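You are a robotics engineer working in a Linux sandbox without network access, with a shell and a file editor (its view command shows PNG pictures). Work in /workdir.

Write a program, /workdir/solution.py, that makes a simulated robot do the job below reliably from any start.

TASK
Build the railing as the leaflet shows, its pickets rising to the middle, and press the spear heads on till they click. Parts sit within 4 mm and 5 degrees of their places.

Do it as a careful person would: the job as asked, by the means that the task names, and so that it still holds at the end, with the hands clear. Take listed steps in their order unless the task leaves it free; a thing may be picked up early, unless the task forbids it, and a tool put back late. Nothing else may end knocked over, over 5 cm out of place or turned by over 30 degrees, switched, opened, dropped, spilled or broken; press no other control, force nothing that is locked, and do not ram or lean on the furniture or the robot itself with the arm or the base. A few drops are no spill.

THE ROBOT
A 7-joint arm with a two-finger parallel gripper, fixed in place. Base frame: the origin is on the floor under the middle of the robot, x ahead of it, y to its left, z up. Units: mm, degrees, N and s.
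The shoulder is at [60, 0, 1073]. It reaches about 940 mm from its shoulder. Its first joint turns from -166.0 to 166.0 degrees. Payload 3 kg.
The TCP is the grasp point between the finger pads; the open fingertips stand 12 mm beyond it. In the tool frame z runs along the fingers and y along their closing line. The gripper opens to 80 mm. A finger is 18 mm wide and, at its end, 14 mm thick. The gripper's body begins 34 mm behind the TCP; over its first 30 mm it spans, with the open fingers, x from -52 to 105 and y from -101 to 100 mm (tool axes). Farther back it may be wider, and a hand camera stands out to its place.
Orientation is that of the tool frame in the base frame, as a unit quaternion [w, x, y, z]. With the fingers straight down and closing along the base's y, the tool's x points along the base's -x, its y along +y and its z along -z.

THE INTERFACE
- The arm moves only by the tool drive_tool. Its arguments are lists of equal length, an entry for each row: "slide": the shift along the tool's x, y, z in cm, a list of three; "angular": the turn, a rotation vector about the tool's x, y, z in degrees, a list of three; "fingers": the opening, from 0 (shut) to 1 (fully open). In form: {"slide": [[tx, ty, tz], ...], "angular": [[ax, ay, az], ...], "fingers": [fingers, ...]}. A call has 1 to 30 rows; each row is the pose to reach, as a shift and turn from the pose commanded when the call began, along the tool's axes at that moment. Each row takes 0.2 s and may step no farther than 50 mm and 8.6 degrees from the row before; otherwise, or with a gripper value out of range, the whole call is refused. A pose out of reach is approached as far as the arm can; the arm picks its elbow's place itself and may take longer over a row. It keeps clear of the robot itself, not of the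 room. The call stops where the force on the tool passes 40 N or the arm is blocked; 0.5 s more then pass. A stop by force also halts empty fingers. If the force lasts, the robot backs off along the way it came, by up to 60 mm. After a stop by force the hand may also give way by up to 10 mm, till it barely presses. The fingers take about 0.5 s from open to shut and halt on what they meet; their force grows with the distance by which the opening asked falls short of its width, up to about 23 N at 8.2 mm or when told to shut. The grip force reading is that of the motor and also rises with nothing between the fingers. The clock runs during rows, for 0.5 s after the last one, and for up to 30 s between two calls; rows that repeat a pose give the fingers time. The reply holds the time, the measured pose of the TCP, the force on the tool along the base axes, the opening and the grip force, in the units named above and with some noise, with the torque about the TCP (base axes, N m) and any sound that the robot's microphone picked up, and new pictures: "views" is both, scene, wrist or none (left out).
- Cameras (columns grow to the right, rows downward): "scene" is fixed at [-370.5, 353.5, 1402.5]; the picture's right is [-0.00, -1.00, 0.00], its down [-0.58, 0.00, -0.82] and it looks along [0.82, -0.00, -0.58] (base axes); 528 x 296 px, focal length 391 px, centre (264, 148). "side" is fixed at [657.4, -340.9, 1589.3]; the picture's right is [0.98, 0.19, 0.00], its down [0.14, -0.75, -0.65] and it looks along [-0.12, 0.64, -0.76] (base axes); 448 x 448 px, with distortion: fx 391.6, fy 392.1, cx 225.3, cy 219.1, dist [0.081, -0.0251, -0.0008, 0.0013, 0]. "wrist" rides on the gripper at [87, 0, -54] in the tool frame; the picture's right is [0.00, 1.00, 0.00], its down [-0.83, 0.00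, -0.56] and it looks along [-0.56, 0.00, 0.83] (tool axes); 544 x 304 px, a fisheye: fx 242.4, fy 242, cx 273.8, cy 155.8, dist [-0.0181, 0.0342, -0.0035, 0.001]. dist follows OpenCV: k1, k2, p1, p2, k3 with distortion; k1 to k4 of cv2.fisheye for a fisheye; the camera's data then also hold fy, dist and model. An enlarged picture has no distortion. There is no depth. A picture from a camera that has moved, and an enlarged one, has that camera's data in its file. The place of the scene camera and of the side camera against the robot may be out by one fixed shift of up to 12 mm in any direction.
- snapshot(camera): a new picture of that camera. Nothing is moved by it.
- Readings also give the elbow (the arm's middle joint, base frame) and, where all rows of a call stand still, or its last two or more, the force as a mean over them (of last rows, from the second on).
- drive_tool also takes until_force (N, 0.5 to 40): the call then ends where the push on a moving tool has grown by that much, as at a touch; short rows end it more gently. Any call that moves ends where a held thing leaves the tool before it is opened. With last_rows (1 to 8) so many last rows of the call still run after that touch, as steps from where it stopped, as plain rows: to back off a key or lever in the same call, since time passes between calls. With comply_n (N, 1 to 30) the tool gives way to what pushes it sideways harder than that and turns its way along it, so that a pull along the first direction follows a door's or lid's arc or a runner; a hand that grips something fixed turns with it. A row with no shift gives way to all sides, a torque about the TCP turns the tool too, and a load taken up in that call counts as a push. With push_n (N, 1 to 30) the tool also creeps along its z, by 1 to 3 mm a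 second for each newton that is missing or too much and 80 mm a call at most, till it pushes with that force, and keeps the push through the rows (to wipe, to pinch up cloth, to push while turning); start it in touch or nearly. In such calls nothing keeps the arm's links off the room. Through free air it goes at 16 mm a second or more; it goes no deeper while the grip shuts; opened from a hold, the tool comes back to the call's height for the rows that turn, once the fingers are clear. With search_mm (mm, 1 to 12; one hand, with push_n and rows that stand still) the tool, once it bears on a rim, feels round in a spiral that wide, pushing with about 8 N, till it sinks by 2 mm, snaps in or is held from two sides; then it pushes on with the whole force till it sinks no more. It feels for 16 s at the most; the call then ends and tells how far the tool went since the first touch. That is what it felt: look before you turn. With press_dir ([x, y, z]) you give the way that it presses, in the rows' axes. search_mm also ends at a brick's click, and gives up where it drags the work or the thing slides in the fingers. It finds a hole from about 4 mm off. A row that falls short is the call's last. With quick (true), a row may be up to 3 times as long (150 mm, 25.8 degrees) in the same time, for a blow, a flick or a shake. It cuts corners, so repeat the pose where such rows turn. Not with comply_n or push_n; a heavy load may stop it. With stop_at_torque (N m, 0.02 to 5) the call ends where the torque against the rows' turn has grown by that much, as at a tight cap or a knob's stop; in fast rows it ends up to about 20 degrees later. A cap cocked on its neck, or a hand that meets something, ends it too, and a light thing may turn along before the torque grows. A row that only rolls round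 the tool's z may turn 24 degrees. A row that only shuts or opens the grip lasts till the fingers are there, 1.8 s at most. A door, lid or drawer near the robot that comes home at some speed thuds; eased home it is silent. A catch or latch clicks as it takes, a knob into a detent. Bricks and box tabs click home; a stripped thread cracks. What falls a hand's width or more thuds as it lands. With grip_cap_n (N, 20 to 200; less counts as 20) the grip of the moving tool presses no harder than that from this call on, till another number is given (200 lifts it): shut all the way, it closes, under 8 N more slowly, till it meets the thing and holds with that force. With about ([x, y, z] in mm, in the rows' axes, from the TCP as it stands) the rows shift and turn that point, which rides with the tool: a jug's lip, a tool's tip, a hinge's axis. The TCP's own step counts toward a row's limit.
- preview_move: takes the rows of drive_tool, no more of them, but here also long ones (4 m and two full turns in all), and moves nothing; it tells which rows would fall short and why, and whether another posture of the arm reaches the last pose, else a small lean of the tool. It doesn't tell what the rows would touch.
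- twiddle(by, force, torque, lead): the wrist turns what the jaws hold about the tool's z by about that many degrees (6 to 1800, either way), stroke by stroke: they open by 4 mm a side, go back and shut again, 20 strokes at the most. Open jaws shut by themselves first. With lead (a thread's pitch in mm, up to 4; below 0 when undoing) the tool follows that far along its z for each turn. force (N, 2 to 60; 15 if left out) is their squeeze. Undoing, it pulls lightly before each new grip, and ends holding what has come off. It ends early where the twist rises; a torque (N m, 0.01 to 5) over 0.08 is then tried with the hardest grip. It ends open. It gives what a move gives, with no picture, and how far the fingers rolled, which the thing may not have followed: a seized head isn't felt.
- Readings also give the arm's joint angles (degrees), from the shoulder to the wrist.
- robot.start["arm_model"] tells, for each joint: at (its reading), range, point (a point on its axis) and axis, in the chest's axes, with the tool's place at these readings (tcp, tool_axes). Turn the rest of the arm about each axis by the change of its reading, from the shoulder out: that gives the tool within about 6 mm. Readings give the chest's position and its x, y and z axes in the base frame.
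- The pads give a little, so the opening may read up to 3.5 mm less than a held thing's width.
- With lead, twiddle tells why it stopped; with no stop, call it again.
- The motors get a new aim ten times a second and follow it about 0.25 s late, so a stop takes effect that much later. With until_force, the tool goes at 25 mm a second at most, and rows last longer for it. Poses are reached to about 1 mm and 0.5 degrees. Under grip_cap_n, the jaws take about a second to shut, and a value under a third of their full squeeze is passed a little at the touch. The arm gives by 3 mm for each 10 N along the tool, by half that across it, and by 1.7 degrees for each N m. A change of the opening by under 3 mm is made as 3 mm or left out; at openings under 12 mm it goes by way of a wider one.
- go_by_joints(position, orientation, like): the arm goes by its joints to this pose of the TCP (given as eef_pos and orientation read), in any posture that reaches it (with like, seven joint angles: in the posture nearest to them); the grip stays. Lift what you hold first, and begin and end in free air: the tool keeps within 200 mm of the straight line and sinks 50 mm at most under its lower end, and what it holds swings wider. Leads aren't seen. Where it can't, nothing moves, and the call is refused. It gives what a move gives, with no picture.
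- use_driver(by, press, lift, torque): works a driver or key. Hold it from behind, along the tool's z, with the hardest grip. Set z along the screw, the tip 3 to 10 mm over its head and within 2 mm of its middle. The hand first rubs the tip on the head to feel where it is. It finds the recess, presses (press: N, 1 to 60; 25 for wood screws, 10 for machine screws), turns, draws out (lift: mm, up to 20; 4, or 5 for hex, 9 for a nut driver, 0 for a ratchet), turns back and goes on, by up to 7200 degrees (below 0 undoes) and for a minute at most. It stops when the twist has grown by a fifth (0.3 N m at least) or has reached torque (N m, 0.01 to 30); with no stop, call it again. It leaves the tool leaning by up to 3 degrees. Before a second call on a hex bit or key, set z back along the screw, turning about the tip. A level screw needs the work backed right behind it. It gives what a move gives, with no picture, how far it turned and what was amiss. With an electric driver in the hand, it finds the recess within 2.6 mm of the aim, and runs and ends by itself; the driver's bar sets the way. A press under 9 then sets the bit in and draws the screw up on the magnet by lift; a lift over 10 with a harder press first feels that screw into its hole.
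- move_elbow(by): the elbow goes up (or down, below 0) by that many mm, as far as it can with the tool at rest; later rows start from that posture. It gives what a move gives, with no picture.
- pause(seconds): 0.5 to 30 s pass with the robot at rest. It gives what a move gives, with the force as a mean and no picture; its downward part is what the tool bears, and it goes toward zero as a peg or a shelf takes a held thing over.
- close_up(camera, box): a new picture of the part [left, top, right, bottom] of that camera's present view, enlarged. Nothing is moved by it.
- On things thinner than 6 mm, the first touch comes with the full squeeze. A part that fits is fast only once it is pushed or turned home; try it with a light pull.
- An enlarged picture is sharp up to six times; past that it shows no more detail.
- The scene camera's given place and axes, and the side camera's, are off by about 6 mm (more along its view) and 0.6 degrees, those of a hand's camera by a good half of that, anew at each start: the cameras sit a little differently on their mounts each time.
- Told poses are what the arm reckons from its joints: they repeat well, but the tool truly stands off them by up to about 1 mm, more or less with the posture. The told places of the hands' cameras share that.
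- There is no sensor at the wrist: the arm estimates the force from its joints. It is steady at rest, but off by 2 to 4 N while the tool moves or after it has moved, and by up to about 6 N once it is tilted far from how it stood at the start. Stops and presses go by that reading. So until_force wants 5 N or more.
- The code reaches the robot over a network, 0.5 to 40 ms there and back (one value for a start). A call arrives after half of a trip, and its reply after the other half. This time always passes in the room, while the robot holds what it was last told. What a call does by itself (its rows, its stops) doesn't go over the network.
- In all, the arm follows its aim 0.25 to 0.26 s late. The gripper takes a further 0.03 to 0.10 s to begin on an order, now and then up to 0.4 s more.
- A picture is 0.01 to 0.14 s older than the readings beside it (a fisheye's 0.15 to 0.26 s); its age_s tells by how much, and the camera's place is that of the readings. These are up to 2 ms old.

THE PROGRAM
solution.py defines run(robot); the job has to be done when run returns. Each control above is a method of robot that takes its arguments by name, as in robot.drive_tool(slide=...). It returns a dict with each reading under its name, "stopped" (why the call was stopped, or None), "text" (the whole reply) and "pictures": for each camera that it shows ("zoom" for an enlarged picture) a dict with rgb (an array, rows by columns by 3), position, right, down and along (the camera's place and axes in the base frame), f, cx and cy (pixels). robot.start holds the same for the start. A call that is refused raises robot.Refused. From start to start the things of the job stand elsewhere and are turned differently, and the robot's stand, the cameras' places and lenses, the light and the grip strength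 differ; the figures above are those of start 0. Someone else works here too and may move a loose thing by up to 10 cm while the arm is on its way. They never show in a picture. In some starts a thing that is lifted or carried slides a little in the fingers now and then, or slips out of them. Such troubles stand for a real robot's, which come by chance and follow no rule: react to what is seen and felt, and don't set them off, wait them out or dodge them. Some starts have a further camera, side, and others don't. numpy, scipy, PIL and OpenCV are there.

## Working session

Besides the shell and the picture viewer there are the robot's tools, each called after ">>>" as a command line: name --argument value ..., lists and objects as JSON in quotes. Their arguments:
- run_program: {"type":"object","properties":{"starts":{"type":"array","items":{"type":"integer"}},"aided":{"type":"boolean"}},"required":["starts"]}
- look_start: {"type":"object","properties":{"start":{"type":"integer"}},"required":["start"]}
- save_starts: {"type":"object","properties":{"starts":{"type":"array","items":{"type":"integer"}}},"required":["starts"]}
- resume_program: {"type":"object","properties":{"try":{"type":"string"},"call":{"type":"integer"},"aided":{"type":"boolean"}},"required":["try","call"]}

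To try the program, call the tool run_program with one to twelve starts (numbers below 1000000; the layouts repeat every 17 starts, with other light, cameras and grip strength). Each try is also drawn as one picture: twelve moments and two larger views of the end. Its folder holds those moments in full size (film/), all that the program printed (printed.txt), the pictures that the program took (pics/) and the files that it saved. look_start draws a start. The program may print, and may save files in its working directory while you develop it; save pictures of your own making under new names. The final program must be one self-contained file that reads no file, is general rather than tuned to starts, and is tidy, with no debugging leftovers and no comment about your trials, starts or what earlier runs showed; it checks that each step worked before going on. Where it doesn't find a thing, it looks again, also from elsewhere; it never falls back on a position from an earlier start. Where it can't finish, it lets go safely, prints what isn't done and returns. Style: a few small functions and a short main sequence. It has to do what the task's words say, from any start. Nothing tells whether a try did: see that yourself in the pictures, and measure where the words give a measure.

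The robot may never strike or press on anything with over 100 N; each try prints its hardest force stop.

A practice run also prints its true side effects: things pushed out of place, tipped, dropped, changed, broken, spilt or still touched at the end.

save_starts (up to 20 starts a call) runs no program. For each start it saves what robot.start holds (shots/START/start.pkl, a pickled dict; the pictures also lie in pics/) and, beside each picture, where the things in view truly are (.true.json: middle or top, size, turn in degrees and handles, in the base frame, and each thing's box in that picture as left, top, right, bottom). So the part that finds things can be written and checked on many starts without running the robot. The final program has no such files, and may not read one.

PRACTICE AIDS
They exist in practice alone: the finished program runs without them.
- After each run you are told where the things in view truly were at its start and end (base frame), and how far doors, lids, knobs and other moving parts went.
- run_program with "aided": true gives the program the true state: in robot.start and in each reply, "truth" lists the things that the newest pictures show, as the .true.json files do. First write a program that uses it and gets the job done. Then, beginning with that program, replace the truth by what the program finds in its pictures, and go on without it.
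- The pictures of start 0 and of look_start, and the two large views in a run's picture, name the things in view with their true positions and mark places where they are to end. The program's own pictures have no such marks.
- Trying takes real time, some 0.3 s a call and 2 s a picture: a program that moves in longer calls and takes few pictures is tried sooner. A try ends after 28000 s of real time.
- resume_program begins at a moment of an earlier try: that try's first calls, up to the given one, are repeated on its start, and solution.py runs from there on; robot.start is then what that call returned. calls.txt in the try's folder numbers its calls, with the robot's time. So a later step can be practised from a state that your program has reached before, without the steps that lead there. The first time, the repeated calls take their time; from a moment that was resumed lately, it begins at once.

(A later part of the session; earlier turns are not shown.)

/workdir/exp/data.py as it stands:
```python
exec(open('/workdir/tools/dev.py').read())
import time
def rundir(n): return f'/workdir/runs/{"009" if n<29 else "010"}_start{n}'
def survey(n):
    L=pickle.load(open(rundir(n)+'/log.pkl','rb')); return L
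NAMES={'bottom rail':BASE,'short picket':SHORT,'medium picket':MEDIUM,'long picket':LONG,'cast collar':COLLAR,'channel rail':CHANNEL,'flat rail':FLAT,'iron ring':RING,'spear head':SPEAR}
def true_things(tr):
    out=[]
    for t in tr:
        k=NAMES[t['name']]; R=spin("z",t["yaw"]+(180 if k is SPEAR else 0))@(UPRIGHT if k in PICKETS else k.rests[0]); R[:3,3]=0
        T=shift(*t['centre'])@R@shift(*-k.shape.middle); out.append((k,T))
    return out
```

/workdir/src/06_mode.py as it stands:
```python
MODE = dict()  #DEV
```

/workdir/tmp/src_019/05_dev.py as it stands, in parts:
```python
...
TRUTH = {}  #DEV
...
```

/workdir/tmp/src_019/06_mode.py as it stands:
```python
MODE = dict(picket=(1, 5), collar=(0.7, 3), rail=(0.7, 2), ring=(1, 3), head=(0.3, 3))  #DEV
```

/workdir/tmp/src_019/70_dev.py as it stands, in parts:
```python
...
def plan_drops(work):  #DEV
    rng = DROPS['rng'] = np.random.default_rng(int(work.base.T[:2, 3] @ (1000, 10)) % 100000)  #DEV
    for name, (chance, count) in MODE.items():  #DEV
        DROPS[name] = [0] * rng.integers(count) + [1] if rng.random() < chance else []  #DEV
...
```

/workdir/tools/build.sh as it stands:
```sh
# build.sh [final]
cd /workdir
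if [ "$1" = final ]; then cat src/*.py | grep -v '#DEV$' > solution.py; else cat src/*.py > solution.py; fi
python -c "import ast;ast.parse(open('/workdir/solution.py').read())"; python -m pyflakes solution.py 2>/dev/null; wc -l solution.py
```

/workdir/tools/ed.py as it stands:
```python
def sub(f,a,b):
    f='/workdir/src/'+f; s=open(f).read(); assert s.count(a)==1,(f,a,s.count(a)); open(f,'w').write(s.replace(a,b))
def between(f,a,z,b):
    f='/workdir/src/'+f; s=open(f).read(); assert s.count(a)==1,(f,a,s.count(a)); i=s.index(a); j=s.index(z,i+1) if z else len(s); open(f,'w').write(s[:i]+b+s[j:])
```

View /workdir/tmp/a.png

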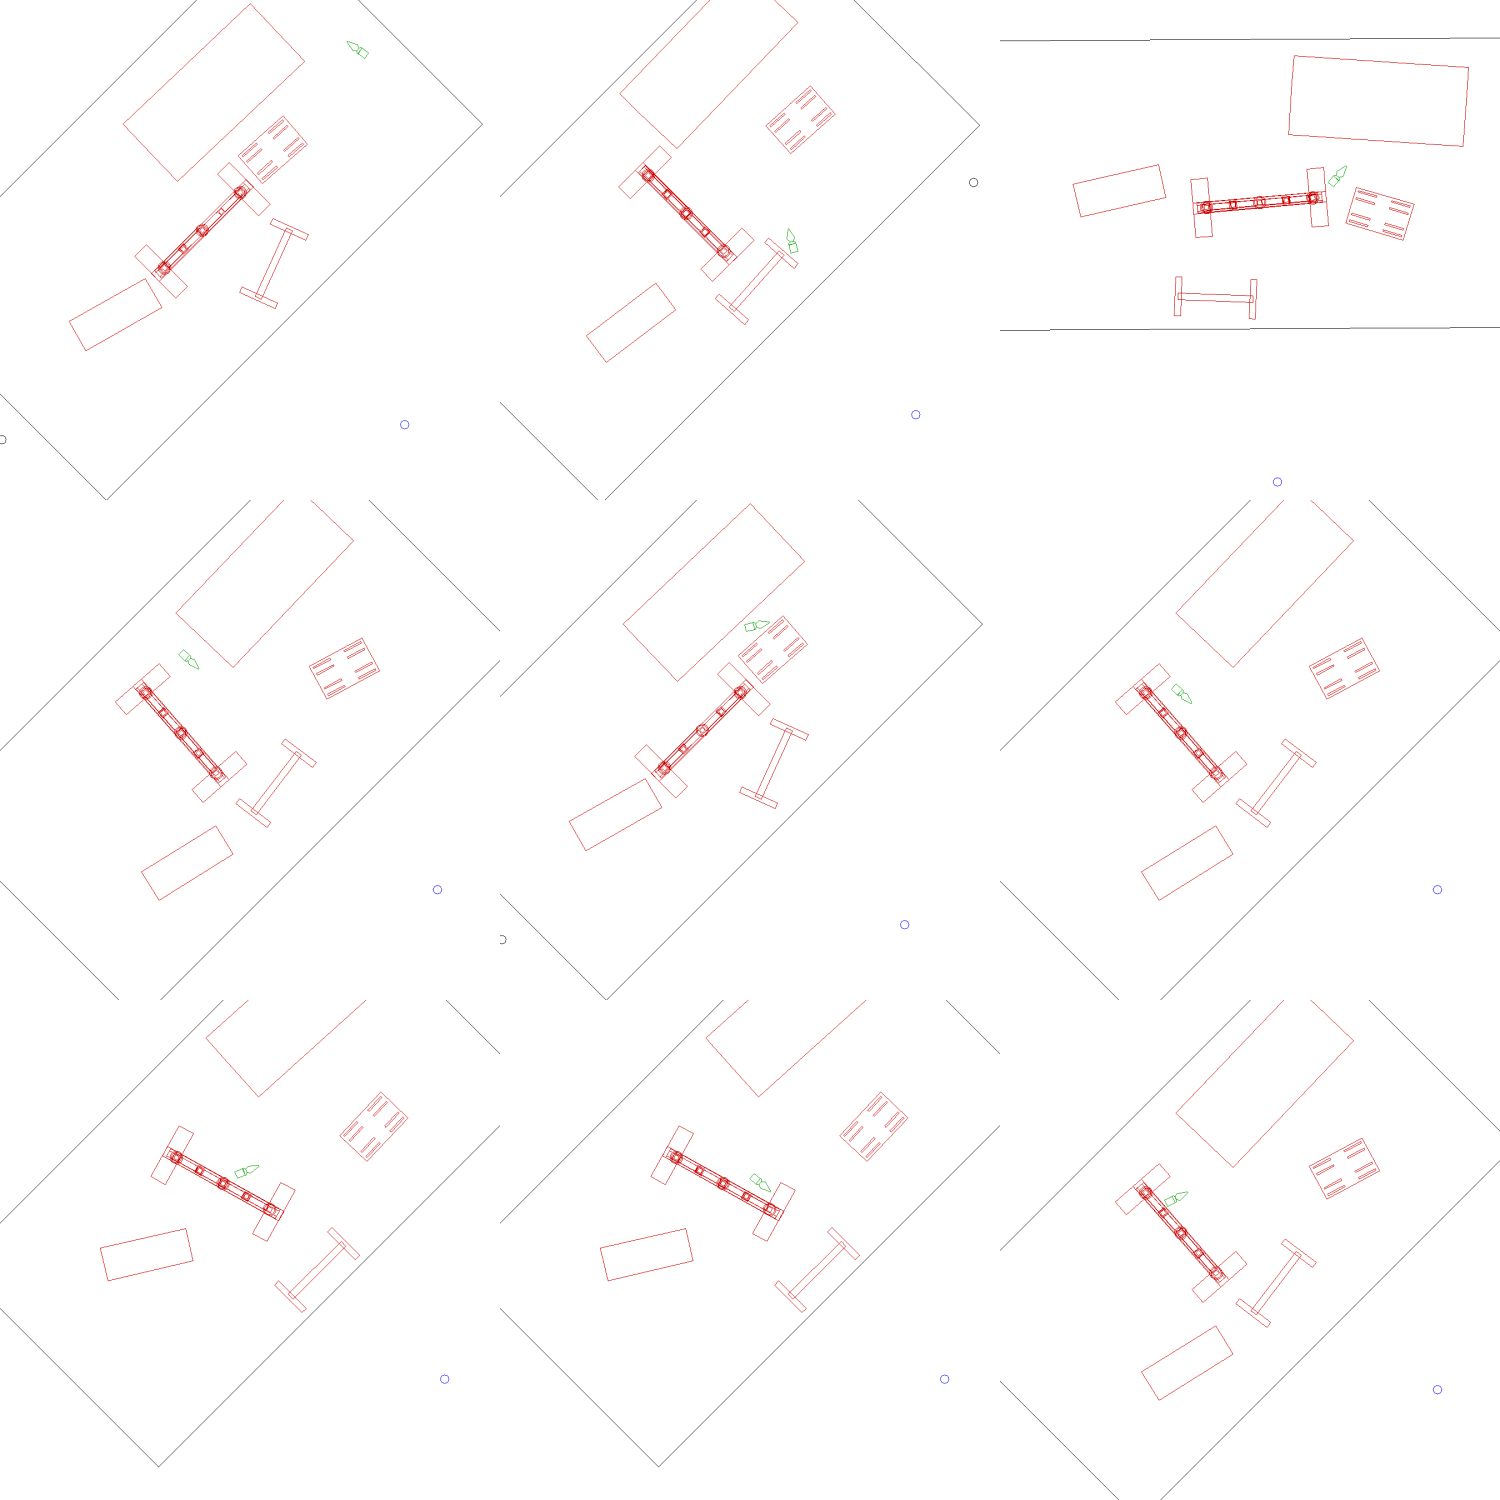

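```bash
cd /workdir; grep -H "TROUBLE" runs/01[4-9]_*/log.txt runs/020*/log.txt | grep -v "for a test" | sed 's/runs.//; s/.log.txt:TROUBLE//' | uniq -c | cut -c1-110; sleep 400; cat tmp/p1a.txt tmp/p1b.txt | grep -E "==|FAIL|NOWAY|stage| s$|Error" | cut -c1-300
```

```text
      1 014_start51 a channel rail does not sit in its place
      3 014_start51 no channel rail is in sight and within reach
      4 016_start51 a spear head does not go into its place
      2 016_start61 the fingers missed a collar
      1 017_start62 a collar is not where it was
      5 017_start62 a collar does not go into its place
      2 017_start63 a ring does not sit in its place
      4 017_start63 no ring is in sight and within reach
      1 017_start64 a collar is not where it was
      1 017_start65 something was in the way to a spear head
      1 017_start65 a spear head slipped out of the fingers
      1 017_start66 the fingers missed a collar
      1 017_start67 a collar is not where it was
      1 017_start70 a long picket slipped out of the fingers
      1 017_start70 the fingers missed a collar
      1 017_start70 a spear head slipped out of the fingers
      3 017_start71 a collar does not go into its place
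      1 017_start71 a spear head slipped out of the fingers
      1 017_start72 a collar does not go into its place
      6 017_start73 a collar does not go into its place
      1 017_start74 a collar is not where it was
      1 018_start17 a long picket slipped out of the fingers
      1 018_start17 a collar slipped out of the fingers
      1 018_start17 a ring slipped out of the fingers
      1 018_start17 a spear head slipped out of the fingers
      1 018_start17 a flat rail slipped out of the fingers
      1 018_start17 a medium picket slipped out of the fingers
      1 018_start17 a ring slipped out of the fingers
      1 018_start18 a short picket slipped out of the fingers
      1 018_start18 a collar slipped out of the fingers
      1 018_start18 a ring slipped out of the fingers
      1 018_start18 a spear head slipped out of the fingers
      1 018_start18 a flat rail slipped out of the fingers
      1 018_start18 a medium picket slipped out of the fingers
      1 018_start18 a ring slipped out of the fingers
      1 018_start19 a short picket slipped out of the fingers
      1 018_start19 a collar slipped out of the fingers
      1 018_start19 a ring slipped out of the fingers
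      1 018_start19 a spear head slipped out of the fingers
      1 018_start19 a flat rail slipped out of the fingers
      1 018_start19 a short picket slipped out of the fingers
      1 018_start19 a ring slipped out of the fingers
      1 018_start21 a medium picket slipped out of the fingers
      1 018_start21 a collar slipped out of the fingers
      1 018_start21 a ring slipped out of the fingers
      1 018_start21 a spear head slipped out of the fingers
      1 018_start21 a channel rail slipped out of the fingers
      1 018_start21 a short picket slipped out of the fingers
      1 018_start21 a ring slipped out of the fingers
      1 018_start22 a long picket slipped out of the fingers
      1 018_start22 a collar slipped out of the fingers
      1 018_start22 a ring slipped out of the fingers
      1 018_start22 a spear head slipped out of the fingers
      1 018_start22 a flat rail slipped out of the fingers
      1 018_start22 a medium picket slipped out of the fingers
      1 018_start22 a ring slipped out of the fingers
      1 018_start23 a medium picket slipped out of the fingers
      1 018_start23 a collar slipped out of the fingers
      1 018_start23 a ring slipped out of the fingers
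      1 018_start23 a spear head slipped out of the fingers
      1 018_start23 a flat rail slipped out of the fingers
      1 018_start23 a medium picket slipped out of the fingers
      1 018_start23 a ring slipped out of the fingers
      1 018_start25 a short picket slipped out of the fingers
      1 018_start25 a collar slipped out of the fingers
      1 018_start25 a ring slipped out of the fingers
      1 018_start25 a spear head slipped out of the fingers
      1 018_start25 a channel rail slipped out of the fingers
      1 018_start25 something was in the way to a long picket
      1 018_start25 a ring slipped out of the fingers
      1 018_start26 a short picket slipped out of the fingers
      1 018_start26 a collar slipped out of the fingers
      1 018_start26 a ring slipped out of the fingers
      1 018_start26 the fingers missed a spear head
      1 018_start26 a flat rail slipped out of the fingers
      1 018_start26 a long picket slipped out of the fingers
      1 018_start26 a ring slipped out of the fingers
      1 018_start28 a short picket slipped out of the fingers
      1 018_start28 a collar slipped out of the fingers
      1 018_start28 a ring slipped out of the fingers
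      1 018_start28 a spear head slipped out of the fingers
      1 018_start28 a channel rail slipped out of the fingers
      1 018_start28 a short picket slipped out of the fingers
      1 018_start28 a ring slipped out of the fingers
      1 018_start30 a short picket slipped out of the fingers
      1 018_start30 a collar slipped out of the fingers
      1 018_start30 a ring slipped out of the fingers
      1 018_start30 a spear head is not where it was
      1 018_start30 a flat rail slipped out of the fingers
      1 018_start30 a long picket slipped out of the fingers
      1 018_start30 a ring slipped out of the fingers
      1 018_start31 a short picket slipped out of the fingers
      1 018_start31 the fingers missed a collar
      1 018_start31 a ring slipped out of the fingers
      1 018_start31 a spear head slipped out of the fingers
      1 018_start31 a flat rail slipped out of the fingers
      1 018_start31 a long picket slipped out of the fingers
      1 018_start31 a ring slipped out of the fingers
      1 018_start33 a long picket slipped out of the fingers
      1 018_start33 a collar slipped out of the fingers
      1 018_start33 a ring slipped out of the fingers
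      1 018_start33 a spear head slipped out of the fingers
      1 018_start33 a channel rail slipped out of the fingers
      1 018_start33 something was in the way to a medium picket
      1 018_start33 a ring slipped out of the fingers
      4 019_start55 no medium picket is in sight and within reach
      1 019_start56 a medium picket could not be reached by the fingers
      3 019_start56 no channel rail is in sight and within reach
      3 019_start57 no channel rail is in sight and within reach
      1 019_start62 a ring does not sit in its place
      1 019_start62 a ring was missed by the fingers
      1 019_start62 no ring is in sight and within reach
      3 019_start63 there is no free way for the arm
      4 019_start73 no ring is in sight and within reach
      2 019_start75 a short picket slipped out of the fingers
      1 019_start75 a collar was missed by the fingers
      4 019_start75 no ring is in sight and within reach
      1 019_start76 a spear head slipped out of the fingers
      1 020_start78 a long picket slipped out of the fingers
      1 020_start79 a short picket slipped out of the fingers
      1 020_start79 a flat rail slipped out of the fingers
      1 020_start79 a spear head is held so that it cannot be put in its place
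      4 020_start82 a spear head could not be reached by the fingers
      1 020_start89 a medium picket slipped out of the fingers
      1 020_start89 a spear head has shifted in the fingers
      1 020_start90 a collar slipped out of the fingers
== layout 0
146 s
== layout 1
  stage collar t-35 c0.7 lo0 t-35 c0.3 lo0
144 s
== layout 2
128 s
== layout 3
  stage channel rail t0 c1.2 lo0 t0 c1.1 lo0
  stage spear head t1 c1.0 lo0 t1 c1.0 lo0
== layout 9
138 s
== layout 10
  stage spear head t1 c1.1 lo0 t1 c0.9 lo0
141 s
== layout 11
122 s
== layout 12
  stage collar t-35 c1.1 lo0 t-35 c0.4 lo0
```

```bash
cd /workdir; sleep 570; cat tmp/p1a.txt tmp/p1b.txt | grep -E "==|FAIL|NOWAY|stage|Error" | cut -c1-300
```

```text
== layout 0
== layout 1
  stage collar t-35 c0.7 lo0 t-35 c0.3 lo0
== layout 2
== layout 3
  stage channel rail t0 c1.2 lo0 t0 c1.1 lo0
  stage spear head t1 c1.0 lo0 t1 c1.0 lo0
== layout 4
  stage spear head t-19 c0.6 lo0 t-19 c0.2 lo0
== layout 5
  stage collar t-45 c1.8 lo0 t-45 c0.9 lo0
== layout 6
== layout 7
== layout 9
== layout 10
  stage spear head t1 c1.1 lo0 t1 c0.9 lo0
== layout 11
== layout 12
  stage collar t-35 c1.1 lo0 t-35 c0.4 lo0
== layout 13
== layout 14
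  stage spear head t-39 c0.4 lo0 t-39 c0.3 lo0
== layout 15
== layout 16
```

```bash
cd /workdir; sleep 200; cat tmp/p1a.txt tmp/p1b.txt | grep -E "FAIL|NOWAY|Error" | cut -c1-300;  cat tmp/p1a.txt tmp/p1b.txt | grep -E "^==|^r head" | cut -c1-330; pgrep -f p1.py
```

```text
== layout 0
r head  |g11 t1 c0.1 lo0>t90 c0.1 lo0 |g3 t-39 c0.3 lo0>t50 c0.8 lo0 |g10 t-1 c0.1 lo0>t-90 c0.1 lo0 |g5 t-29 c0.4 lo0>t60 c0.8 lo0 |g3 t-39 c0.5 lo0>t50 c0.7 lo0
== layout 1
r head  |g10 t-1 c0.1 lo0>t-90 c0.6 lo0 |g8 t-11 c0.2 lo0>t-100 c0.9 lo0 |g10 t-1 c0.1 lo0>t-90 c0.2 lo0 |g3 t-39 c0.3 lo0>t50 c0.8 lo0 |g3 t-39 c0.4 lo0>t50 c0.9 lo0
== layout 2
r head  |g18 t29 c0.8 lo0>t-60 c4.4 lo0 HALT |g24 t-20 c0.5 lo0>t-20 c0.9 lo0 |g18 t29 c1.0 lo0>t-60 c3.9 lo0 HALT |g21 t10 c0.4 lo0>t10 c0.5 lo0 |g11 t1 c0.1 lo0>t90 c0.2 lo0 |g11 t1 c0.2 lo0>t90 c0.2 lo0 |g7 t-19 c0.6 lo0>t70 c0.6 lo0
== layout 3
r head  |g10 t-1 c0.1 lo0>t-90 c0.2 lo0 |g8 t-11 c0.4 lo0>t-100 c0.9 lo0 |g1 t-44 c0.4 lo0>t45 c0.9 lo0 |g8 t-11 c0.7 lo0>t-100 c0.2 lo0 |g36 t-45 c1.3 lo0>t-45 c4.5 lo0 HALT |g1 t-44 c0.3 lo0>t45 c0.9 lo0
== layout 4
r head  |g10 t-1 c0.1 lo0>t-90 c0.2 lo0 |g10 t-1 c0.1 lo0>t-90 c0.9 lo0 |g11 t1 c0.2 lo0>t1 c3.3 lo0 HALT |g1 t-44 c0.3 lo0>t45 c0.8 lo0 |g8 t-11 c0.5 lo0>t-100 c0.2 lo0 |g35 t-30 c2.2 lo0>t-30 c4.3 lo0 HALT |g1 t-44 c0.4 lo0>t45 c0.8 lo0
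== layout 5
r head  |g10 t-1 c0.1 lo0>t-90 c0.3 lo0 |g10 t-1 c0.1 lo0>t-90 c0.4 lo0 |g10 t-1 c0.1 lo0>t-90 c0.7 lo0 |g8 t-11 c0.1 lo0>t-100 c1.0 lo0 |g12 t9 c0.4 lo0>t-80 c0.5 lo0
== layout 6
r head  |g18 t29 c0.9 lo1>t-60 c4.0 lo0 HALT |g24 t-20 c0.5 lo0>t-20 c0.6 lo0 |g10 t-1 c0.1 lo0>t-90 c0.4 lo0 |g10 t-1 c0.1 lo0>t-90 c0.2 lo0 |g10 t-1 c0.1 lo0>t-90 c0.1 lo0 |g10 t-1 c0.2 lo0>t-90 c0.1 lo0
== layout 7
r head  |g10 t-1 c0.1 lo0>t-90 c0.3 lo0 |g3 t-39 c0.3 lo0>t50 c0.8 lo0 |g10 t-1 c0.2 lo0>t-90 c0.2 lo0 |g1 t-44 c0.4 lo0>t45 c0.8 lo0 |g11 t1 c0.2 lo0>t1 c3.3 lo0 HALT |g1 t-44 c0.3 lo0>t45 c0.9 lo0
== layout 8
r head  |g10 t-1 c0.1 lo0>t-90 c0.3 lo0 |g10 t-1 c0.1 lo0>t-90 c0.5 lo0 |g10 t-1 c0.2 lo0>t-90 c0.8 lo0 |g5 t-29 c0.4 lo0>t60 c0.6 lo0 |g5 t-29 c0.5 lo0>t60 c0.6 lo0
== layout 9
r head  |g10 t-1 c0.1 lo0>t-90 c0.2 lo0 |g10 t-1 c0.1 lo0>t-90 c0.5 lo0 |g10 t-1 c1.0 lo0>t-90 c0.9 lo0 |g7 t-19 c1.0 lo0>t70 c1.0 lo0 |g8 t-11 c1.7 lo0>t-100 c0.2 lo0
== layout 10
r head  |g11 t1 c0.1 lo0>t90 c0.4 lo0 |g10 t-1 c0.1 lo0>t-90 c0.3 lo0 |g3 t-39 c0.4 lo0>t50 c0.8 lo0 |g3 t-39 c0.7 lo0>t50 c0.9 lo0 |g33 t-15 c1.2 lo0>t-15 c4.2 lo0 HALT |g3 t-39 c0.3 lo0>t50 c0.8 lo0
== layout 11
r head  |g18 t29 c0.9 lo0>t-60 c5.4 lo0 HALT |g29 t-35 c1.1 lo0>t-35 c1.4 lo0 |g18 t29 c0.9 lo0>t-60 c4.0 lo0 HALT |g23 t20 c0.5 lo0>t20 c0.6 lo0 |g11 t1 c0.2 lo0>t90 c0.3 lo0 |g10 t-1 c0.4 lo0>t-90 c0.2 lo0 |g8 t-11 c0.5 lo0>t-100 c0.2 lo0
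== layout 12
r head  |g10 t-1 c0.1 lo0>t-90 c0.4 lo0 |g11 t1 c0.1 lo0>t90 c0.3 lo0 |g3 t-39 c0.5 lo0>t50 c0.9 lo0 |g11 t1 c0.1 lo0>t1 c3.2 lo0 HALT |g3 t-39 c0.3 lo0>t50 c0.8 lo0 |g33 t-15 c1.2 lo0>t-15 c4.2 lo0 HALT |g3 t-39 c0.3 lo0>t50 c0.8 lo0
== layout 13
r head  |g18 t29 c0.9 lo0>t-60 c4.1 lo0 HALT |g24 t-20 c0.5 lo0>t-20 c0.7 lo0 |g10 t-1 c0.1 lo0>t-90 c0.3 lo0 |g10 t-1 c0.2 lo0>t-90 c0.2 lo0 |g10 t-1 c0.3 lo0>t-90 c0.1 lo0 |g1 t-44 c1.0 lo0>t45 c0.7 lo0
== layout 14
r head  |g18 t29 c0.9 lo0>t-60 c4.1 lo0 HALT |g24 t-20 c0.5 lo0>t-20 c0.7 lo0 |g12 t9 c0.1 lo0>t-80 c0.8 lo0 |g10 t-1 c0.6 lo0>t-90 c0.2 lo0 |g8 t-11 c0.7 lo0>t-100 c0.2 lo0 |g31 t1 c1.0 lo0>t1 c3.2 lo0 HALT |g10 t-1 c0.1 lo0>t-90 c0.1 lo0
== layout 15
r head  |g10 t-1 c0.1 lo0>t-90 c0.2 lo0 |g10 t-1 c0.1 lo0>t-90 c0.2 lo0 |g1 t-44 c0.3 lo0>t45 c0.8 lo0 |g1 t-44 c0.5 lo0>t45 c0.8 lo0 |g11 t1 c0.2 lo0>t1 c3.3 lo0 HALT |g1 t-44 c0.4 lo0>t45 c0.8 lo0
== layout 16
r head  |g10 t-1 c0.1 lo0>t-90 c0.3 lo0 |g10 t-1 c0.1 lo0>t-90 c0.3 lo0 |g10 t-1 c0.2 lo0>t-90 c0.5 lo0 |g5 t-29 c0.3 lo0>t60 c0.6 lo0 |g10 t-1 c0.2 lo0>t-90 c0.1 lo0
```

```bash
cd /workdir; python - <<'EOF'
exec(open('/workdir/tools/ed.py').read())
sub('70_dev.py',"    for name, (chance, count) in MODE.items():  #DEV","    for name, (chance, count) in MODE.items() if TRUTH.get('now') else ():  #DEV")
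EOF
echo 'MODE = dict(picket=(0.8, 5), collar=(0.7, 3), rail=(0.25, 2), ring=(0.8, 3), head=(0.4, 3))  #DEV' > src/06_mode.py; bash tools/build.sh; rm -rf tmp/src_022; cp -r src tmp/src_022
```

```text
1732 solution.py
```

>>> run_program --starts '[55,62,63,73,75,83,84,99]' --aided true

```text
start 55: the program ran to its end; ended at 867 s after 446 calls; force stops 0; side effects: none; picture: runs/022_start55/film.png
truly, at the start (base frame, mm): bottom rail middle [385.0, 489.0, 759.0], turned -41.0 degrees; short picket middle [166.0, 741.0, 830.0], turned -24.0 degrees; medium picket middle [281.0, 689.0, 840.0], turned -24.0 degrees; long picket middle [128.0, 758.0, 850.0], turned -24.0 degrees; medium picket middle [204.0, 723.0, 840.0], turned -24.0 degrees; short picket middle [243.0, 706.0, 830.0], turned -24.0 degrees; cast collar middle [125.0, 540.0, 765.0], turned 43.0 degrees; cast collar middle [178.0, 581.0, 765.0], turned 170.0 degrees; cast collar middle [422.0, 658.0, 765.0], turned -36.0 degrees; channel rail middle [287.0, 389.0, 759.0], turned -40.0 degrees; flat rail middle [251.0, 346.0, 756.0], turned -40.0 degrees; iron ring middle [584.0, 236.0, 774.0], turned -10.0 degrees; iron ring middle [594.0, 291.0, 774.0], turned -10.0 degrees; iron ring middle [667.0, 222.0, 774.0], turned -10.0 degrees; iron ring middle [677.0, 277.0, 774.0], turned -10.0 degrees; spear head middle [696.0, 98.0, 749.0], turned 48.0 degrees
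truly, at the end (base frame, mm): bottom rail middle [385.0, 489.0, 759.0], turned -41.0 degrees; short picket middle [481.0, 404.0, 837.0], turned -132.0 degrees; medium picket middle [337.0, 531.0, 847.0], turned 49.0 degrees; long picket middle [385.0, 489.0, 857.0], turned -41.0 degrees; medium picket middle [434.0, 443.0, 847.0], turned -41.0 degrees; short picket middle [289.0, 573.0, 837.0], turned -131.0 degrees; cast collar middle [290.0, 572.0, 803.0], turned -41.0 degrees; cast collar middle [385.0, 490.0, 803.0], turned 139.0 degrees; cast collar middle [482.0, 404.0, 803.0], turned 49.0 degrees; channel rail middle [366.0, 450.0, 783.0], turned 9.0 degrees; flat rail middle [241.0, 336.0, 756.0], turned -33.0 degrees; iron ring middle [584.0, 236.0, 774.0], turned -10.0 degrees; iron ring middle [594.0, 291.0, 774.0], turned -10.0 degrees; iron ring middle [667.0, 222.0, 774.0], turned -10.0 degrees; iron ring middle [677.0, 277.0, 774.0], turned -10.0 degrees; spear head middle [696.0, 98.0, 749.0], turned 48.0 degrees
Stopped because no channel rail is in sight and within reach. Not done: channel rail, ring, ring, ring, ring, flat rail, spear head, spear head, spear head, spear head, spear head.

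start 62: the program ran to its end; ended at 1449 s after 801 calls; force stops 0; side effects: none; picture: runs/022_start62/film.png
truly, at the start (base frame, mm): bottom rail middle [558.0, 582.0, 759.0], turned -137.0 degrees; short picket middle [315.0, 710.0, 830.0], turned -58.0 degrees; medium picket middle [383.0, 603.0, 840.0], turned -58.0 degrees; long picket middle [293.0, 745.0, 850.0], turned -58.0 degrees; medium picket middle [338.0, 674.0, 840.0], turned -58.0 degrees; short picket middle [360.0, 639.0, 830.0], turned -58.0 degrees; cast collar middle [188.0, 626.0, 765.0], turned -72.0 degrees; cast collar middle [277.0, 546.0, 765.0], turned 16.0 degrees; cast collar middle [433.0, 744.0, 765.0], turned 77.0 degrees; channel rail middle [467.0, 374.0, 759.0], turned -47.0 degrees; flat rail middle [426.0, 336.0, 756.0], turned -47.0 degrees; iron ring middle [757.0, 307.0, 774.0], turned -45.0 degrees; iron ring middle [796.0, 346.0, 774.0], turned -45.0 degrees; iron ring middle [816.0, 247.0, 774.0], turned -45.0 degrees; iron ring middle [856.0, 287.0, 774.0], turned -45.0 degrees; spear head middle [623.0, 98.0, 749.0], turned 137.0 degrees
truly, at the end (base frame, mm): bottom rail middle [558.0, 582.0, 759.0], turned -137.0 degrees; short picket middle [465.0, 494.0, 837.0], turned -137.0 degrees; medium picket middle [512.0, 538.0, 847.0], turned -47.0 degrees; long picket middle [558.0, 581.0, 857.0], turned -46.0 degrees; medium picket middle [605.0, 625.0, 847.0], turned -137.0 degrees; short picket middle [652.0, 669.0, 837.0], turned -47.0 degrees; cast collar middle [465.0, 494.0, 803.0], turned -47.0 degrees; cast collar middle [652.0, 669.0, 803.0], turned 43.0 degrees; cast collar middle [558.0, 582.0, 803.0], turned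 43.0 degrees; channel rail middle [558.0, 582.0, 833.0], turned -137.0 degrees; flat rail middle [558.0, 582.0, 887.0], turned -137.0 degrees; iron ring middle [628.0, 647.0, 859.0], turned 43.0 degrees; iron ring middle [535.0, 560.0, 859.0], turned -138.0 degrees; iron ring middle [581.0, 603.0, 859.0], turned -137.0 degrees; iron ring middle [489.0, 516.0, 859.0], turned -137.0 degrees; spear head middle [652.0, 669.0, 931.0], turned 133.0 degrees
Stopped because no spear head is in sight and within reach. Not done: spear head.

start 63: the program ran to its end; ended at 1218 s after 723 calls; force stops 0; side effects: none; picture: runs/022_start63/film.png
truly, at the start (base frame, mm): bottom rail middle [527.0, 486.0, 759.0], turned -45.0 degrees; short picket middle [304.0, 731.0, 830.0], turned -61.0 degrees; medium picket middle [366.0, 621.0, 840.0], turned -61.0 degrees; long picket middle [283.0, 768.0, 850.0], turned -61.0 degrees; medium picket middle [325.0, 694.0, 840.0], turned -61.0 degrees; short picket middle [345.0, 658.0, 830.0], turned -61.0 degrees; cast collar middle [604.0, 697.0, 765.0], turned -51.0 degrees; cast collar middle [185.0, 538.0, 765.0], turned 117.0 degrees; cast collar middle [162.0, 627.0, 765.0], turned 160.0 degrees; channel rail middle [460.0, 340.0, 759.0], turned -25.0 degrees; flat rail middle [435.0, 290.0, 756.0], turned -25.0 degrees; iron ring middle [671.0, 331.0, 774.0], turned -49.0 degrees; iron ring middle [713.0, 368.0, 774.0], turned -49.0 degrees; iron ring middle [726.0, 268.0, 774.0], turned -49.0 degrees; iron ring middle [768.0, 305.0, 774.0], turned -49.0 degrees; spear head middle [641.0, 52.0, 749.0], turned 171.0 degrees
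truly, at the end (base frame, mm): bottom rail middle [527.0, 486.0, 759.0], turned -45.0 degrees; short picket middle [617.0, 396.0, 837.0], turned 135.0 degrees; medium picket middle [481.0, 532.0, 847.0], turned 45.0 degrees; long picket middle [527.0, 486.0, 857.0], turned -135.0 degrees; medium picket middle [571.0, 441.0, 847.0], turned -45.0 degrees; short picket middle [437.0, 577.0, 837.0], turned -45.0 degrees; cast collar middle [526.0, 487.0, 803.0], turned 136.0 degrees; cast collar middle [617.0, 396.0, 803.0], turned 45.0 degrees; cast collar middle [437.0, 577.0, 803.0], turned -133.0 degrees; channel rail middle [526.0, 487.0, 833.0], turned 135.0 degrees; flat rail middle [526.0, 487.0, 887.0], turned 135.0 degrees; iron ring middle [593.0, 420.0, 859.0], turned -45.0 degrees; iron ring middle [504.0, 510.0, 859.0], turned 135.0 degrees; iron ring middle [459.0, 555.0, 859.0], turned -45.0 degrees; iron ring middle [550.0, 464.0, 859.0], turned -45.0 degrees; spear head middle [617.0, 396.0, 931.0], turned -45.0 degrees

start 73: the program ran to its end; ended at 1141 s after 601 calls; force stops 0; side effects: none; picture: runs/022_start73/film.png
truly, at the start (base frame, mm): bottom rail middle [534.0, 480.0, 759.0], turned 150.0 degrees; short picket middle [292.0, 726.0, 830.0], turned -45.0 degrees; medium picket middle [381.0, 637.0, 840.0], turned -45.0 degrees; long picket middle [262.0, 756.0, 850.0], turned -45.0 degrees; medium picket middle [322.0, 696.0, 840.0], turned -45.0 degrees; short picket middle [351.0, 667.0, 830.0], turned -45.0 degrees; cast collar middle [250.0, 446.0, 765.0], turned 2.0 degrees; cast collar middle [267.0, 604.0, 765.0], turned -79.0 degrees; cast collar middle [583.0, 723.0, 765.0], turned -163.0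 degrees; channel rail middle [458.0, 344.0, 759.0], turned -42.0 degrees; flat rail middle [421.0, 302.0, 756.0], turned -42.0 degrees; iron ring middle [763.0, 262.0, 774.0], turned -78.0 degrees; iron ring middle [818.0, 274.0, 774.0], turned -78.0 degrees; iron ring middle [781.0, 180.0, 774.0], turned -78.0 degrees; iron ring middle [836.0, 192.0, 774.0], turned -78.0 degrees; spear head middle [590.0, 171.0, 749.0], turned 121.0 degrees
truly, at the end (base frame, mm): bottom rail middle [534.0, 480.0, 759.0], turned 150.0 degrees; short picket middle [423.0, 543.0, 837.0], turned 61.0 degrees; medium picket middle [590.0, 448.0, 847.0], turned 60.0 degrees; long picket middle [535.0, 480.0, 857.0], turned -120.0 degrees; medium picket middle [479.0, 512.0, 847.0], turned -30.0 degrees; short picket middle [646.0, 417.0, 837.0], turned -29.0 degrees; cast collar middle [423.0, 543.0, 803.0], turned -30.0 degrees; cast collar middle [534.0, 479.0, 803.0], turned 151.0 degrees; cast collar middle [645.0, 418.0, 803.0], turned -30.0 degrees; channel rail middle [534.0, 480.0, 833.0], turned 150.0 degrees; flat rail middle [421.0, 302.0, 756.0], turned -42.0 degrees; iron ring middle [534.0, 413.0, 746.0], turned -30.0 degrees; iron ring middle [505.0, 496.0, 859.0], turned -30.0 degrees; iron ring middle [619.0, 432.0, 859.0], turned -29.0 degrees; iron ring middle [563.0, 464.0, 859.0], turned -26.0 degrees; spear head middle [590.0, 171.0, 749.0], turned 121.0 degrees
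Stopped because there is no free way for the arm. Not done: ring, flat rail, spear head, spear head, spear head, spear head, spear head.

start 75: the program ran to its end; ended at 648 s after 340 calls; force stops 0; side effects: none; picture: runs/022_start75/film.png
truly, at the start (base frame, mm): bottom rail middle [518.0, 454.0, 759.0], turned 138.0 degrees; short picket middle [279.0, 749.0, 830.0], turned -81.0 degrees; medium picket middle [299.0, 624.0, 840.0], turned -81.0 degrees; long picket middle [272.0, 790.0, 850.0], turned -81.0 degrees; medium picket middle [286.0, 707.0, 840.0], turned -81.0 degrees; short picket middle [293.0, 666.0, 830.0], turned -81.0 degrees; cast collar middle [132.0, 559.0, 765.0], turned 8.0 degrees; cast collar middle [59.0, 640.0, 765.0], turned 20.0 degrees; cast collar middle [347.0, 452.0, 765.0], turned -150.0 degrees; channel rail middle [320.0, 319.0, 759.0], turned -41.0 degrees; flat rail middle [283.0, 277.0, 756.0], turned -41.0 degrees; iron ring middle [661.0, 257.0, 774.0], turned -43.0 degrees; iron ring middle [699.0, 298.0, 774.0], turned -43.0 degrees; iron ring middle [722.0, 200.0, 774.0], turned -43.0 degrees; iron ring middle [761.0, 241.0, 774.0], turned -43.0 degrees; spear head middle [427.0, 135.0, 749.0], turned -73.0 degrees
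truly, at the end (base frame, mm): bottom rail middle [518.0, 454.0, 759.0], turned 138.0 degrees; short picket middle [423.0, 540.0, 837.0], turned 48.0 degrees; medium picket middle [565.0, 411.0, 847.0], turned -43.0 degrees; long picket middle [518.0, 454.0, 857.0], turned -42.0 degrees; medium picket middle [470.0, 497.0, 847.0], turned -132.0 degrees; short picket middle [612.0, 367.0, 837.0], turned -131.0 degrees; cast collar middle [231.0, 608.0, 755.0], turned 53.0 degrees; cast collar middle [612.0, 368.0, 803.0], turned -41.0 degrees; cast collar middle [423.0, 540.0, 803.0], turned -41.0 degrees; channel rail middle [320.0, 319.0, 759.0], turned -41.0 degrees; flat rail middle [283.0, 277.0, 756.0], turned -41.0 degrees; iron ring middle [661.0, 257.0, 774.0], turned -43.0 degrees; iron ring middle [699.0, 298.0, 774.0], turned -43.0 degrees; iron ring middle [722.0, 200.0, 774.0], turned -43.0 degrees; iron ring middle [761.0, 241.0, 774.0], turned -43.0 degrees; spear head middle [427.0, 135.0, 749.0], turned -73.0 degrees
Stopped because no collar is in sight and within reach. Not done: collar, channel rail, ring, ring, ring, ring, flat rail, spear head, spear head, spear head, spear head, spear head.

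start 83: the program ran to its end; ended at 1383 s after 768 calls; force stops 0; side effects: none; picture: runs/022_start83/film.png
truly, at the start (base frame, mm): bottom rail middle [640.0, 0.0, 759.0], turned -90.0 degrees; short picket middle [663.0, 385.0, 830.0], turned -95.0 degrees; medium picket middle [652.0, 259.0, 840.0], turned -95.0 degrees; long picket middle [667.0, 426.0, 850.0], turned -95.0 degrees; medium picket middle [660.0, 343.0, 840.0], turned -95.0 degrees; short picket middle [656.0, 301.0, 830.0], turned -95.0 degrees; cast collar middle [780.0, 15.0, 765.0], turned 172.0 degrees; cast collar middle [487.0, 329.0, 765.0], turned -14.0 degrees; cast collar middle [878.0, 335.0, 765.0], turned -67.0 degrees; channel rail middle [476.0, 55.0, 759.0], turned -91.0 degrees; flat rail middle [420.0, 55.0, 756.0], turned -91.0 degrees; iron ring middle [686.0, -265.0, 774.0], turned -101.0 degrees; iron ring middle [741.0, -276.0, 774.0], turned -101.0 degrees; iron ring middle [670.0, -347.0, 774.0], turned -101.0 degrees; iron ring middle [725.0, -358.0, 774.0], turned -101.0 degrees; spear head middle [558.0, -318.0, 749.0], turned 36.0 degrees
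truly, at the end (base frame, mm): bottom rail middle [640.0, 0.0, 759.0], turned -90.0 degrees; short picket middle [640.0, -128.0, 837.0], turned -1.0 degrees; medium picket middle [640.0, -64.0, 847.0], turned 0.0 degrees; long picket middle [640.0, 0.0, 857.0], turned 0.0 degrees; medium picket middle [640.0, 64.0, 847.0], turned -90.0 degrees; short picket middle [640.0, 129.0, 837.0], turned -90.0 degrees; cast collar middle [641.0, -127.0, 803.0], turned 179.0 degrees; cast collar middle [640.0, 129.0, 803.0], turned -88.0 degrees; cast collar middle [640.0, 0.0, 803.0], turned 90.0 degrees; channel rail middle [640.0, 0.0, 833.0], turned 90.0 degrees; flat rail middle [640.0, 0.0, 887.0], turned -90.0 degrees; iron ring middle [640.0, 98.0, 859.0], turned -90.0 degrees; iron ring middle [641.0, -32.0, 859.0], turned 90.0 degrees; iron ring middle [640.0, 33.0, 859.0], turned 90.0 degrees; iron ring middle [640.0, -96.0, 859.0], turned 90.0 degrees; spear head middle [640.0, -128.0, 931.0], turned 0.0 degrees

start 84: the program ran to its end; ended at 1865 s after 977 calls; force stops 0; side effects: none; picture: runs/022_start84/film.png
truly, at the start (base frame, mm): bottom rail middle [649.0, 69.0, 759.0], turned -104.0 degrees; short picket middle [716.0, 413.0, 830.0], turned -71.0 degrees; medium picket middle [756.0, 294.0, 840.0], turned -71.0 degrees; long picket middle [702.0, 453.0, 850.0], turned -71.0 degrees; medium picket middle [729.0, 373.0, 840.0], turned -71.0 degrees; short picket middle [743.0, 333.0, 830.0], turned -71.0 degrees; cast collar middle [456.0, 299.0, 765.0], turned 133.0 degrees; cast collar middle [583.0, 393.0, 765.0], turned 15.0 degrees; cast collar middle [732.0, 573.0, 765.0], turned -94.0 degrees; channel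 rail middle [496.0, 84.0, 759.0], turned -86.0 degrees; flat rail middle [440.0, 79.0, 756.0], turned -86.0 degrees; iron ring middle [663.0, -251.0, 774.0], turned -95.0 degrees; iron ring middle [719.0, -256.0, 774.0], turned -95.0 degrees; iron ring middle [655.0, -334.0, 774.0], turned -95.0 degrees; iron ring middle [711.0, -340.0, 774.0], turned -95.0 degrees; spear head middle [457.0, -205.0, 749.0], turned -110.0 degrees
truly, at the end (base frame, mm): bottom rail middle [649.0, 69.0, 759.0], turned -104.0 degrees; short picket middle [680.0, 193.0, 837.0], turned 76.0 degrees; medium picket middle [665.0, 131.0, 847.0], turned -104.0 degrees; long picket middle [649.0, 69.0, 857.0], turned -14.0 degrees; medium picket middle [634.0, 7.0, 847.0], turned -104.0 degrees; short picket middle [618.0, -55.0, 837.0], turned -14.0 degrees; cast collar middle [650.0, 69.0, 803.0], turned 77.0 degrees; cast collar middle [680.0, 194.0, 803.0], turned -104.0 degrees; cast collar middle [617.0, -55.0, 803.0], turned -14.0 degrees; channel rail middle [649.0, 69.0, 833.0], turned 76.0 degrees; flat rail middle [649.0, 69.0, 887.0], turned -104.0 degrees; iron ring middle [641.0, 38.0, 859.0], turned 75.0 degrees; iron ring middle [657.0, 101.0, 859.0], turned -105.0 degrees; iron ring middle [673.0, 163.0, 859.0], turned 77.0 degrees; iron ring middle [626.0, -24.0, 859.0], turned -104.0 degrees; spear head middle [633.0, 7.0, 951.0], turned -104.0 degrees

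start 99: the program ran to its end; ended at 490 s after 255 calls; force stops 0; side effects: none; picture: runs/022_start99/film.png
truly, at the start (base frame, mm): bottom rail middle [436.0, 618.0, 759.0], turned 41.0 degrees; short picket middle [101.0, 638.0, 830.0], turned -58.0 degrees; medium picket middle [168.0, 531.0, 840.0], turned -58.0 degrees; long picket middle [79.0, 674.0, 850.0], turned -58.0 degrees; medium picket middle [124.0, 603.0, 840.0], turned -58.0 degrees; short picket middle [146.0, 567.0, 830.0], turned -58.0 degrees; cast collar middle [242.0, 740.0, 765.0], turned 111.0 degrees; cast collar middle [5.0, 554.0, 765.0], turned 55.0 degrees; cast collar middle [246.0, 815.0, 765.0], turned -141.0 degrees; channel rail middle [334.0, 413.0, 759.0], turned -37.0 degrees; flat rail middle [300.0, 369.0, 756.0], turned -37.0 degrees; iron ring middle [546.0, 249.0, 774.0], turned -62.0 degrees; iron ring middle [596.0, 275.0, 774.0], turned -62.0 degrees; iron ring middle [586.0, 175.0, 774.0], turned -62.0 degrees; iron ring middle [635.0, 201.0, 774.0], turned -62.0 degrees; spear head middle [544.0, 550.0, 749.0], turned -1.0 degrees
truly, at the end (base frame, mm): bottom rail middle [436.0, 618.0, 759.0], turned 41.0 degrees; short picket middle [207.0, 608.0, 825.0], turned -128.0 degrees; medium picket middle [389.0, 575.0, 847.0], turned -139.0 degrees; long picket middle [437.0, 617.0, 857.0], turned 131.0 degrees; medium picket middle [484.0, 660.0, 847.0], turned -139.0 degrees; short picket middle [533.0, 703.0, 837.0], turned -139.0 degrees; cast collar middle [242.0, 740.0, 765.0], turned 111.0 degrees; cast collar middle [5.0, 554.0, 765.0], turned 55.0 degrees; cast collar middle [246.0, 815.0, 765.0], turned -141.0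 degrees; channel rail middle [334.0, 413.0, 759.0], turned -37.0 degrees; flat rail middle [300.0, 369.0, 756.0], turned -37.0 degrees; iron ring middle [546.0, 249.0, 774.0], turned -62.0 degrees; iron ring middle [596.0, 275.0, 774.0], turned -62.0 degrees; iron ring middle [586.0, 175.0, 774.0], turned -62.0 degrees; iron ring middle [635.0, 201.0, 774.0], turned -62.0 degrees; spear head middle [617.0, 16.0, 749.0], turned 135.0 degrees
Stopped because no short picket is in sight and within reach. Not done: short picket, collar, collar, collar, channel rail, ring, ring, ring, ring, flat rail, spear head, spear head, spear head, spear head, spear head.
```

```bash
cd /workdir; for s in 99 75 73 62 55; do python tools/digest.py runs/022_start$s | grep -vE "groove|  base|held collar|sits|thud|again" | cut -c1-150 | tail -32; done
```

```text
== runs/022_start99
10 call 32 things {} z 739.84 cpu 68.45
10 transfer spear head grip 3 0.38 0.31 tops 65 65 halt [597.67  36.66 748.24]
30 call 155 INJECT short picket carry [206.94 607.11 906.16] from [101.98 638.09 744.94]
30 call 156 TROUBLE a short picket was dropped for a test
39 call 185   found short picket 0.99 False [314.02 377.79 743.76] 90.0
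39 call 185 things {} z 738.76 cpu 165.14
42 call 196   found close short picket [0.59 0.59 0.3  0.32 0.   0.   0.   0.   0.   0.   0.49 0.41 0.   0.   0.   0.   0.34 0.33] [313.01 379.02 747.
42 call 196   tips [np.float64(0.3039031982421875), np.float64(0.4343488090916684)]
42 call 196 TROUBLE no short picket is in sight and within reach
51 call 224 things {} z 738.76 cpu 221.43
51 call 224 TROUBLE no short picket is in sight and within reach
60 call 252 things {} z 738.76 cpu 269.8
60 call 252 TROUBLE no short picket is in sight and within reach
60 call 255 end 490.3 298.54
== runs/022_start75
10 call 32 things {} z 739.75 cpu 72.09
36 call 187 force [13.1 -3.   7.2] collar grip 89 0.18 1
36 call 187 TROUBLE a collar slipped out of the fingers
45 call 215   found collar 0.75 True [266.59 544.97 754.75] 90.03 TRUE [ 1.6 -0.  -0.3] tilt 90
45 call 215 things {} z 739.79 cpu 185.24
51 call 254 TROUBLE a collar slipped out of the fingers
60 call 281   found collar 0.7 True [231.75 608.61 754.74] 90.0 TRUE [ 0.8  0.6 -0.3] tilt 90
60 call 281 things {} z 739.74 cpu 248.75
60 call 281 TROUBLE no collar is in sight and within reach
69 call 309 things {} z 739.74 cpu 302.34
69 call 309 TROUBLE no collar is in sight and within reach
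78 call 337 things {} z 739.74 cpu 348.53
78 call 337 TROUBLE no collar is in sight and within reach
78 call 340 end 647.8 376.27
== runs/022_start73
10 call 32 things {} z 738.33 cpu 76.74
10 transfer collar grip 42 1.66 0.93 tops 65 65 halt [138.92 634.9  763.33]
15 call 71 INJECT short picket carry [ 401.55  651.3  1088.1 ] from [350.53 665.48 743.6 ]
15 call 72 TROUBLE a short picket was dropped for a test
24 call 101   found short picket 0.78 False [401.47 650.44 858.63] 0.31 TRUE [-0.5 -0.6 -1.4] tilt 0
24 call 101 things {} z 738.33 cpu 159.29
27 call 110   found close short picket [0.74 0.73 0.73 0.74 0.6  0.56 0.72 0.35] [401.73 649.97 859.19] 0.29 TRUE [-0.3 -1.  -0.8] tilt 0
27 call 110   tips [np.float64(0.6205789184570313), np.float64(0.5864057907691369)]
72 call 360 INJECT ring carry [ 561.87  464.93 1060.54] from [762.61 260.78 772.02]
72 call 361 TROUBLE a ring was dropped for a test
81 call 389   found ring 0.55 False [531.9  412.05 744.66] 0.26 TRUE [-1.1 -0.9 -1.3] tilt 0
81 call 389 things {} z 738.34 cpu 312.63
84 call 399   found close ring [0.72 0.72 0.52 0.16] [532.07 411.02 745.48] 0.94 TRUE [-0.9 -2.  -0.5] tilt 0
94 transfer ring grip 12 0.95 3.18 tops 90.01 65 halt [244.99 528.83 763.7 ]
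95 call 461 TROUBLE there is no free way for the arm
95 call 461 PUT BACK
104 call 494 things {} z 738.2 cpu 374.36
104 transfer ring grip 12 1.45 3.68 tops 89.35 65 halt [244.99 528.83 763.7 ]
105 call 505 TROUBLE there is no free way for the arm
105 call 505 PUT BACK
114 call 538 things {} z 738.2 cpu 432.82
114 transfer ring grip 12 1.95 4.18 tops 89.05 65 halt [244.99 528.83 763.7 ]
115 call 549 TROUBLE there is no free way for the arm
115 call 549 PUT BACK
124 call 582 things {} z 738.2 cpu 483.31
124 transfer ring grip 12 2.45 4.68 tops 89.09 65 halt [244.99 528.83 763.7 ]
125 call 593 TROUBLE there is no free way for the arm
125 call 593 PUT BACK
125 call 601 end 1141.3 522.67
15 call 65 INJECT medium picket carry [490.98 620.77 917.81] from [382.77 604.16 745.33]
15 call 66 TROUBLE a medium picket was dropped for a test
24 call 95   found medium picket 0.83 False [499.43 722.26 745.06] 89.99 TRUE [-0.6  0.3  0.1] tilt 90
24 call 95 things {} z 740.04 cpu 165.33
27 call 104   found close medium picket [0.84 0.76 0.76 0.82 0.43 0.42 0.45 0.46] [499.57 723.63 745.46] 90.02 TRUE [-0.4  1.6  0.5] tilt 90
27 call 104   tips [np.float64(0.7346257527669271), np.float64(0.43435708578530846)]
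35 transfer medium picket grip 26 4.33 8.06 tops 152.4 65 halt [547.83 402.44 745.04]
48 call 236 INJECT collar carry [302.93 686.16 866.25] from [188.4  626.96 765.42]
48 call 237 TROUBLE a collar was dropped for a test
57 call 266   found collar 0.69 False [282.79 643.11 767.06] 40.85 TRUE [-0.2  0.1  1.1] tilt 137
57 call 266 things {} z 740.05 cpu 281.72
60 call 275   found close collar [0.67 0.67] [283.06 643.28 766.33] 43.03 TRUE [0.1 0.3 0.3] tilt 137
76   locate channel rail 0.44 [-0.51 -0.31 -0.07 -0.    0.02 -0.  ] TRUE [0.2 1.5 0.1] tilt 0
86 call 414 REFUSED [ 26.6  54.6  -5.6  68.8 -24.6  50.3 -96.1] [49.42 52.28 -0.18 43.34 -0.39 79.38  6.08]
91 call 441 REFUSED [ 35.1  62.4  -4.6  55.8 -35.7  59.8 -84. ] [50.08 28.4  -0.08 84.96 -1.35 56.69  7.42]
96 call 468 REFUSED [ 38.4  71.1 -20.   48.1 -37.2  56.4 -81.4] [ 50.68  17.8    0.01 104.19  -1.74  48.08   8.57]
97   held ring 0.64 [ 2.39  0.08 -1.3  -0.04  0.    0.03] TRUE [ 2.   3.5 -1.2] tilt 92
106 transfer spear head grip 18 0.85 5.42 tops 65 65 halt [561.97 211.52 739.72]
113 transfer spear head grip 18 0.88 3.99 tops 65 65 halt [561.97 211.52 739.68]
117 call 588 TROUBLE a spear head slipped out of the fingers
126 call 616   found spear head 0.72 True [662.04 567.48 748.93] 89.0
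126 call 616 things {} z 739.68 cpu 432.97
126 transfer spear head grip 18 0.91 4.01 tops 65 65 halt [632.69 211.52 739.68]
134 call 672 REFUSED [ 31.7  63.6   2.3  55.1  -3.2  61.8 -57.6] [28.45 59.9   8.24 56.18 36.08 78.29  5.08]
141 call 714 TROUBLE no spear head is in sight and within reach
150 call 742 things {} z 739.78 cpu 479.16
150 call 742 TROUBLE no spear head is in sight and within reach
159 call 770 things {} z 739.78 cpu 498.93
159 call 770 TROUBLE no spear head is in sight and within reach
168 call 798 things {} z 739.78 cpu 518.5
168 call 798 TROUBLE no spear head is in sight and within reach
168 call 801 end 1448.8 526.06
== runs/022_start55
10 call 32 things {} z 739.25 cpu 66.05
10 transfer spear head grip 12 0.51 0.17 tops 65 65 halt [561.2  107.92 747.65]
30 call 154 INJECT medium picket lift [203.25 724.84 892.09] from [203.42 724.76 744.47]
30 call 155 TROUBLE a medium picket was dropped for a test
39 call 184 things {} z 739.59 cpu 145.82
54 call 271 INJECT collar carry [436.6  634.25 856.02] from [421.22 660.71 764.83]
54 call 272 TROUBLE a collar was dropped for a test
63 call 301   found collar 0.86 True [437.56 634.25 764.65] 0.26 TRUE [ 0.6  2.2 -0.4] tilt 0
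63 call 301 things {} z 739.44 cpu 238.01
69 call 339 INJECT channel rail carry [327.06 421.71 986.12] from [287.05 390.15 753.41]
69 call 340 TROUBLE a channel rail was dropped for a test
78 call 368   found channel rail 0.49 False [375.69 454.   784.84] 70.44 TRUE [9.7 4.  1.8] tilt 71
78 call 368 things {} z 739.74 cpu 330.52
81 call 378   found close channel rail [0.4  0.41 0.26 0.   0.29 0.33 0.24 0.21 0.27] [363.79 454.18 783.97] 38.73 TRUE [-2.2  4.2  1. ] tilt 71
81 call 378 TROUBLE no channel rail is in sight and within reach
90 call 406   found flat rail 0.93 True [241.28 336.51 756.12] 0.26 TRUE [0.3 0.5 0.1] tilt 0
90 call 406 things {'channel rail': -1} z 739.74 cpu 415.25
90 call 406 TROUBLE no channel rail is in sight and within reach
99 call 434   found channel rail 0.42 False [366.55 451.09 783.1 ] 53.28 TRUE [0.6 1.1 0.1] tilt 71
99 call 434 things {} z 739.74 cpu 510.47
102 call 443   found close channel rail [0.33 0.49 0.34 0.34 0.31 0.34 0.31 0.32 0.31] [366.55 452.67 783.29] 68.97 TRUE [0.5 2.7 0.3] tilt 71
102 call 443 TROUBLE no channel rail is in sight and within reach
102 call 446 end 867.2 555.15
```

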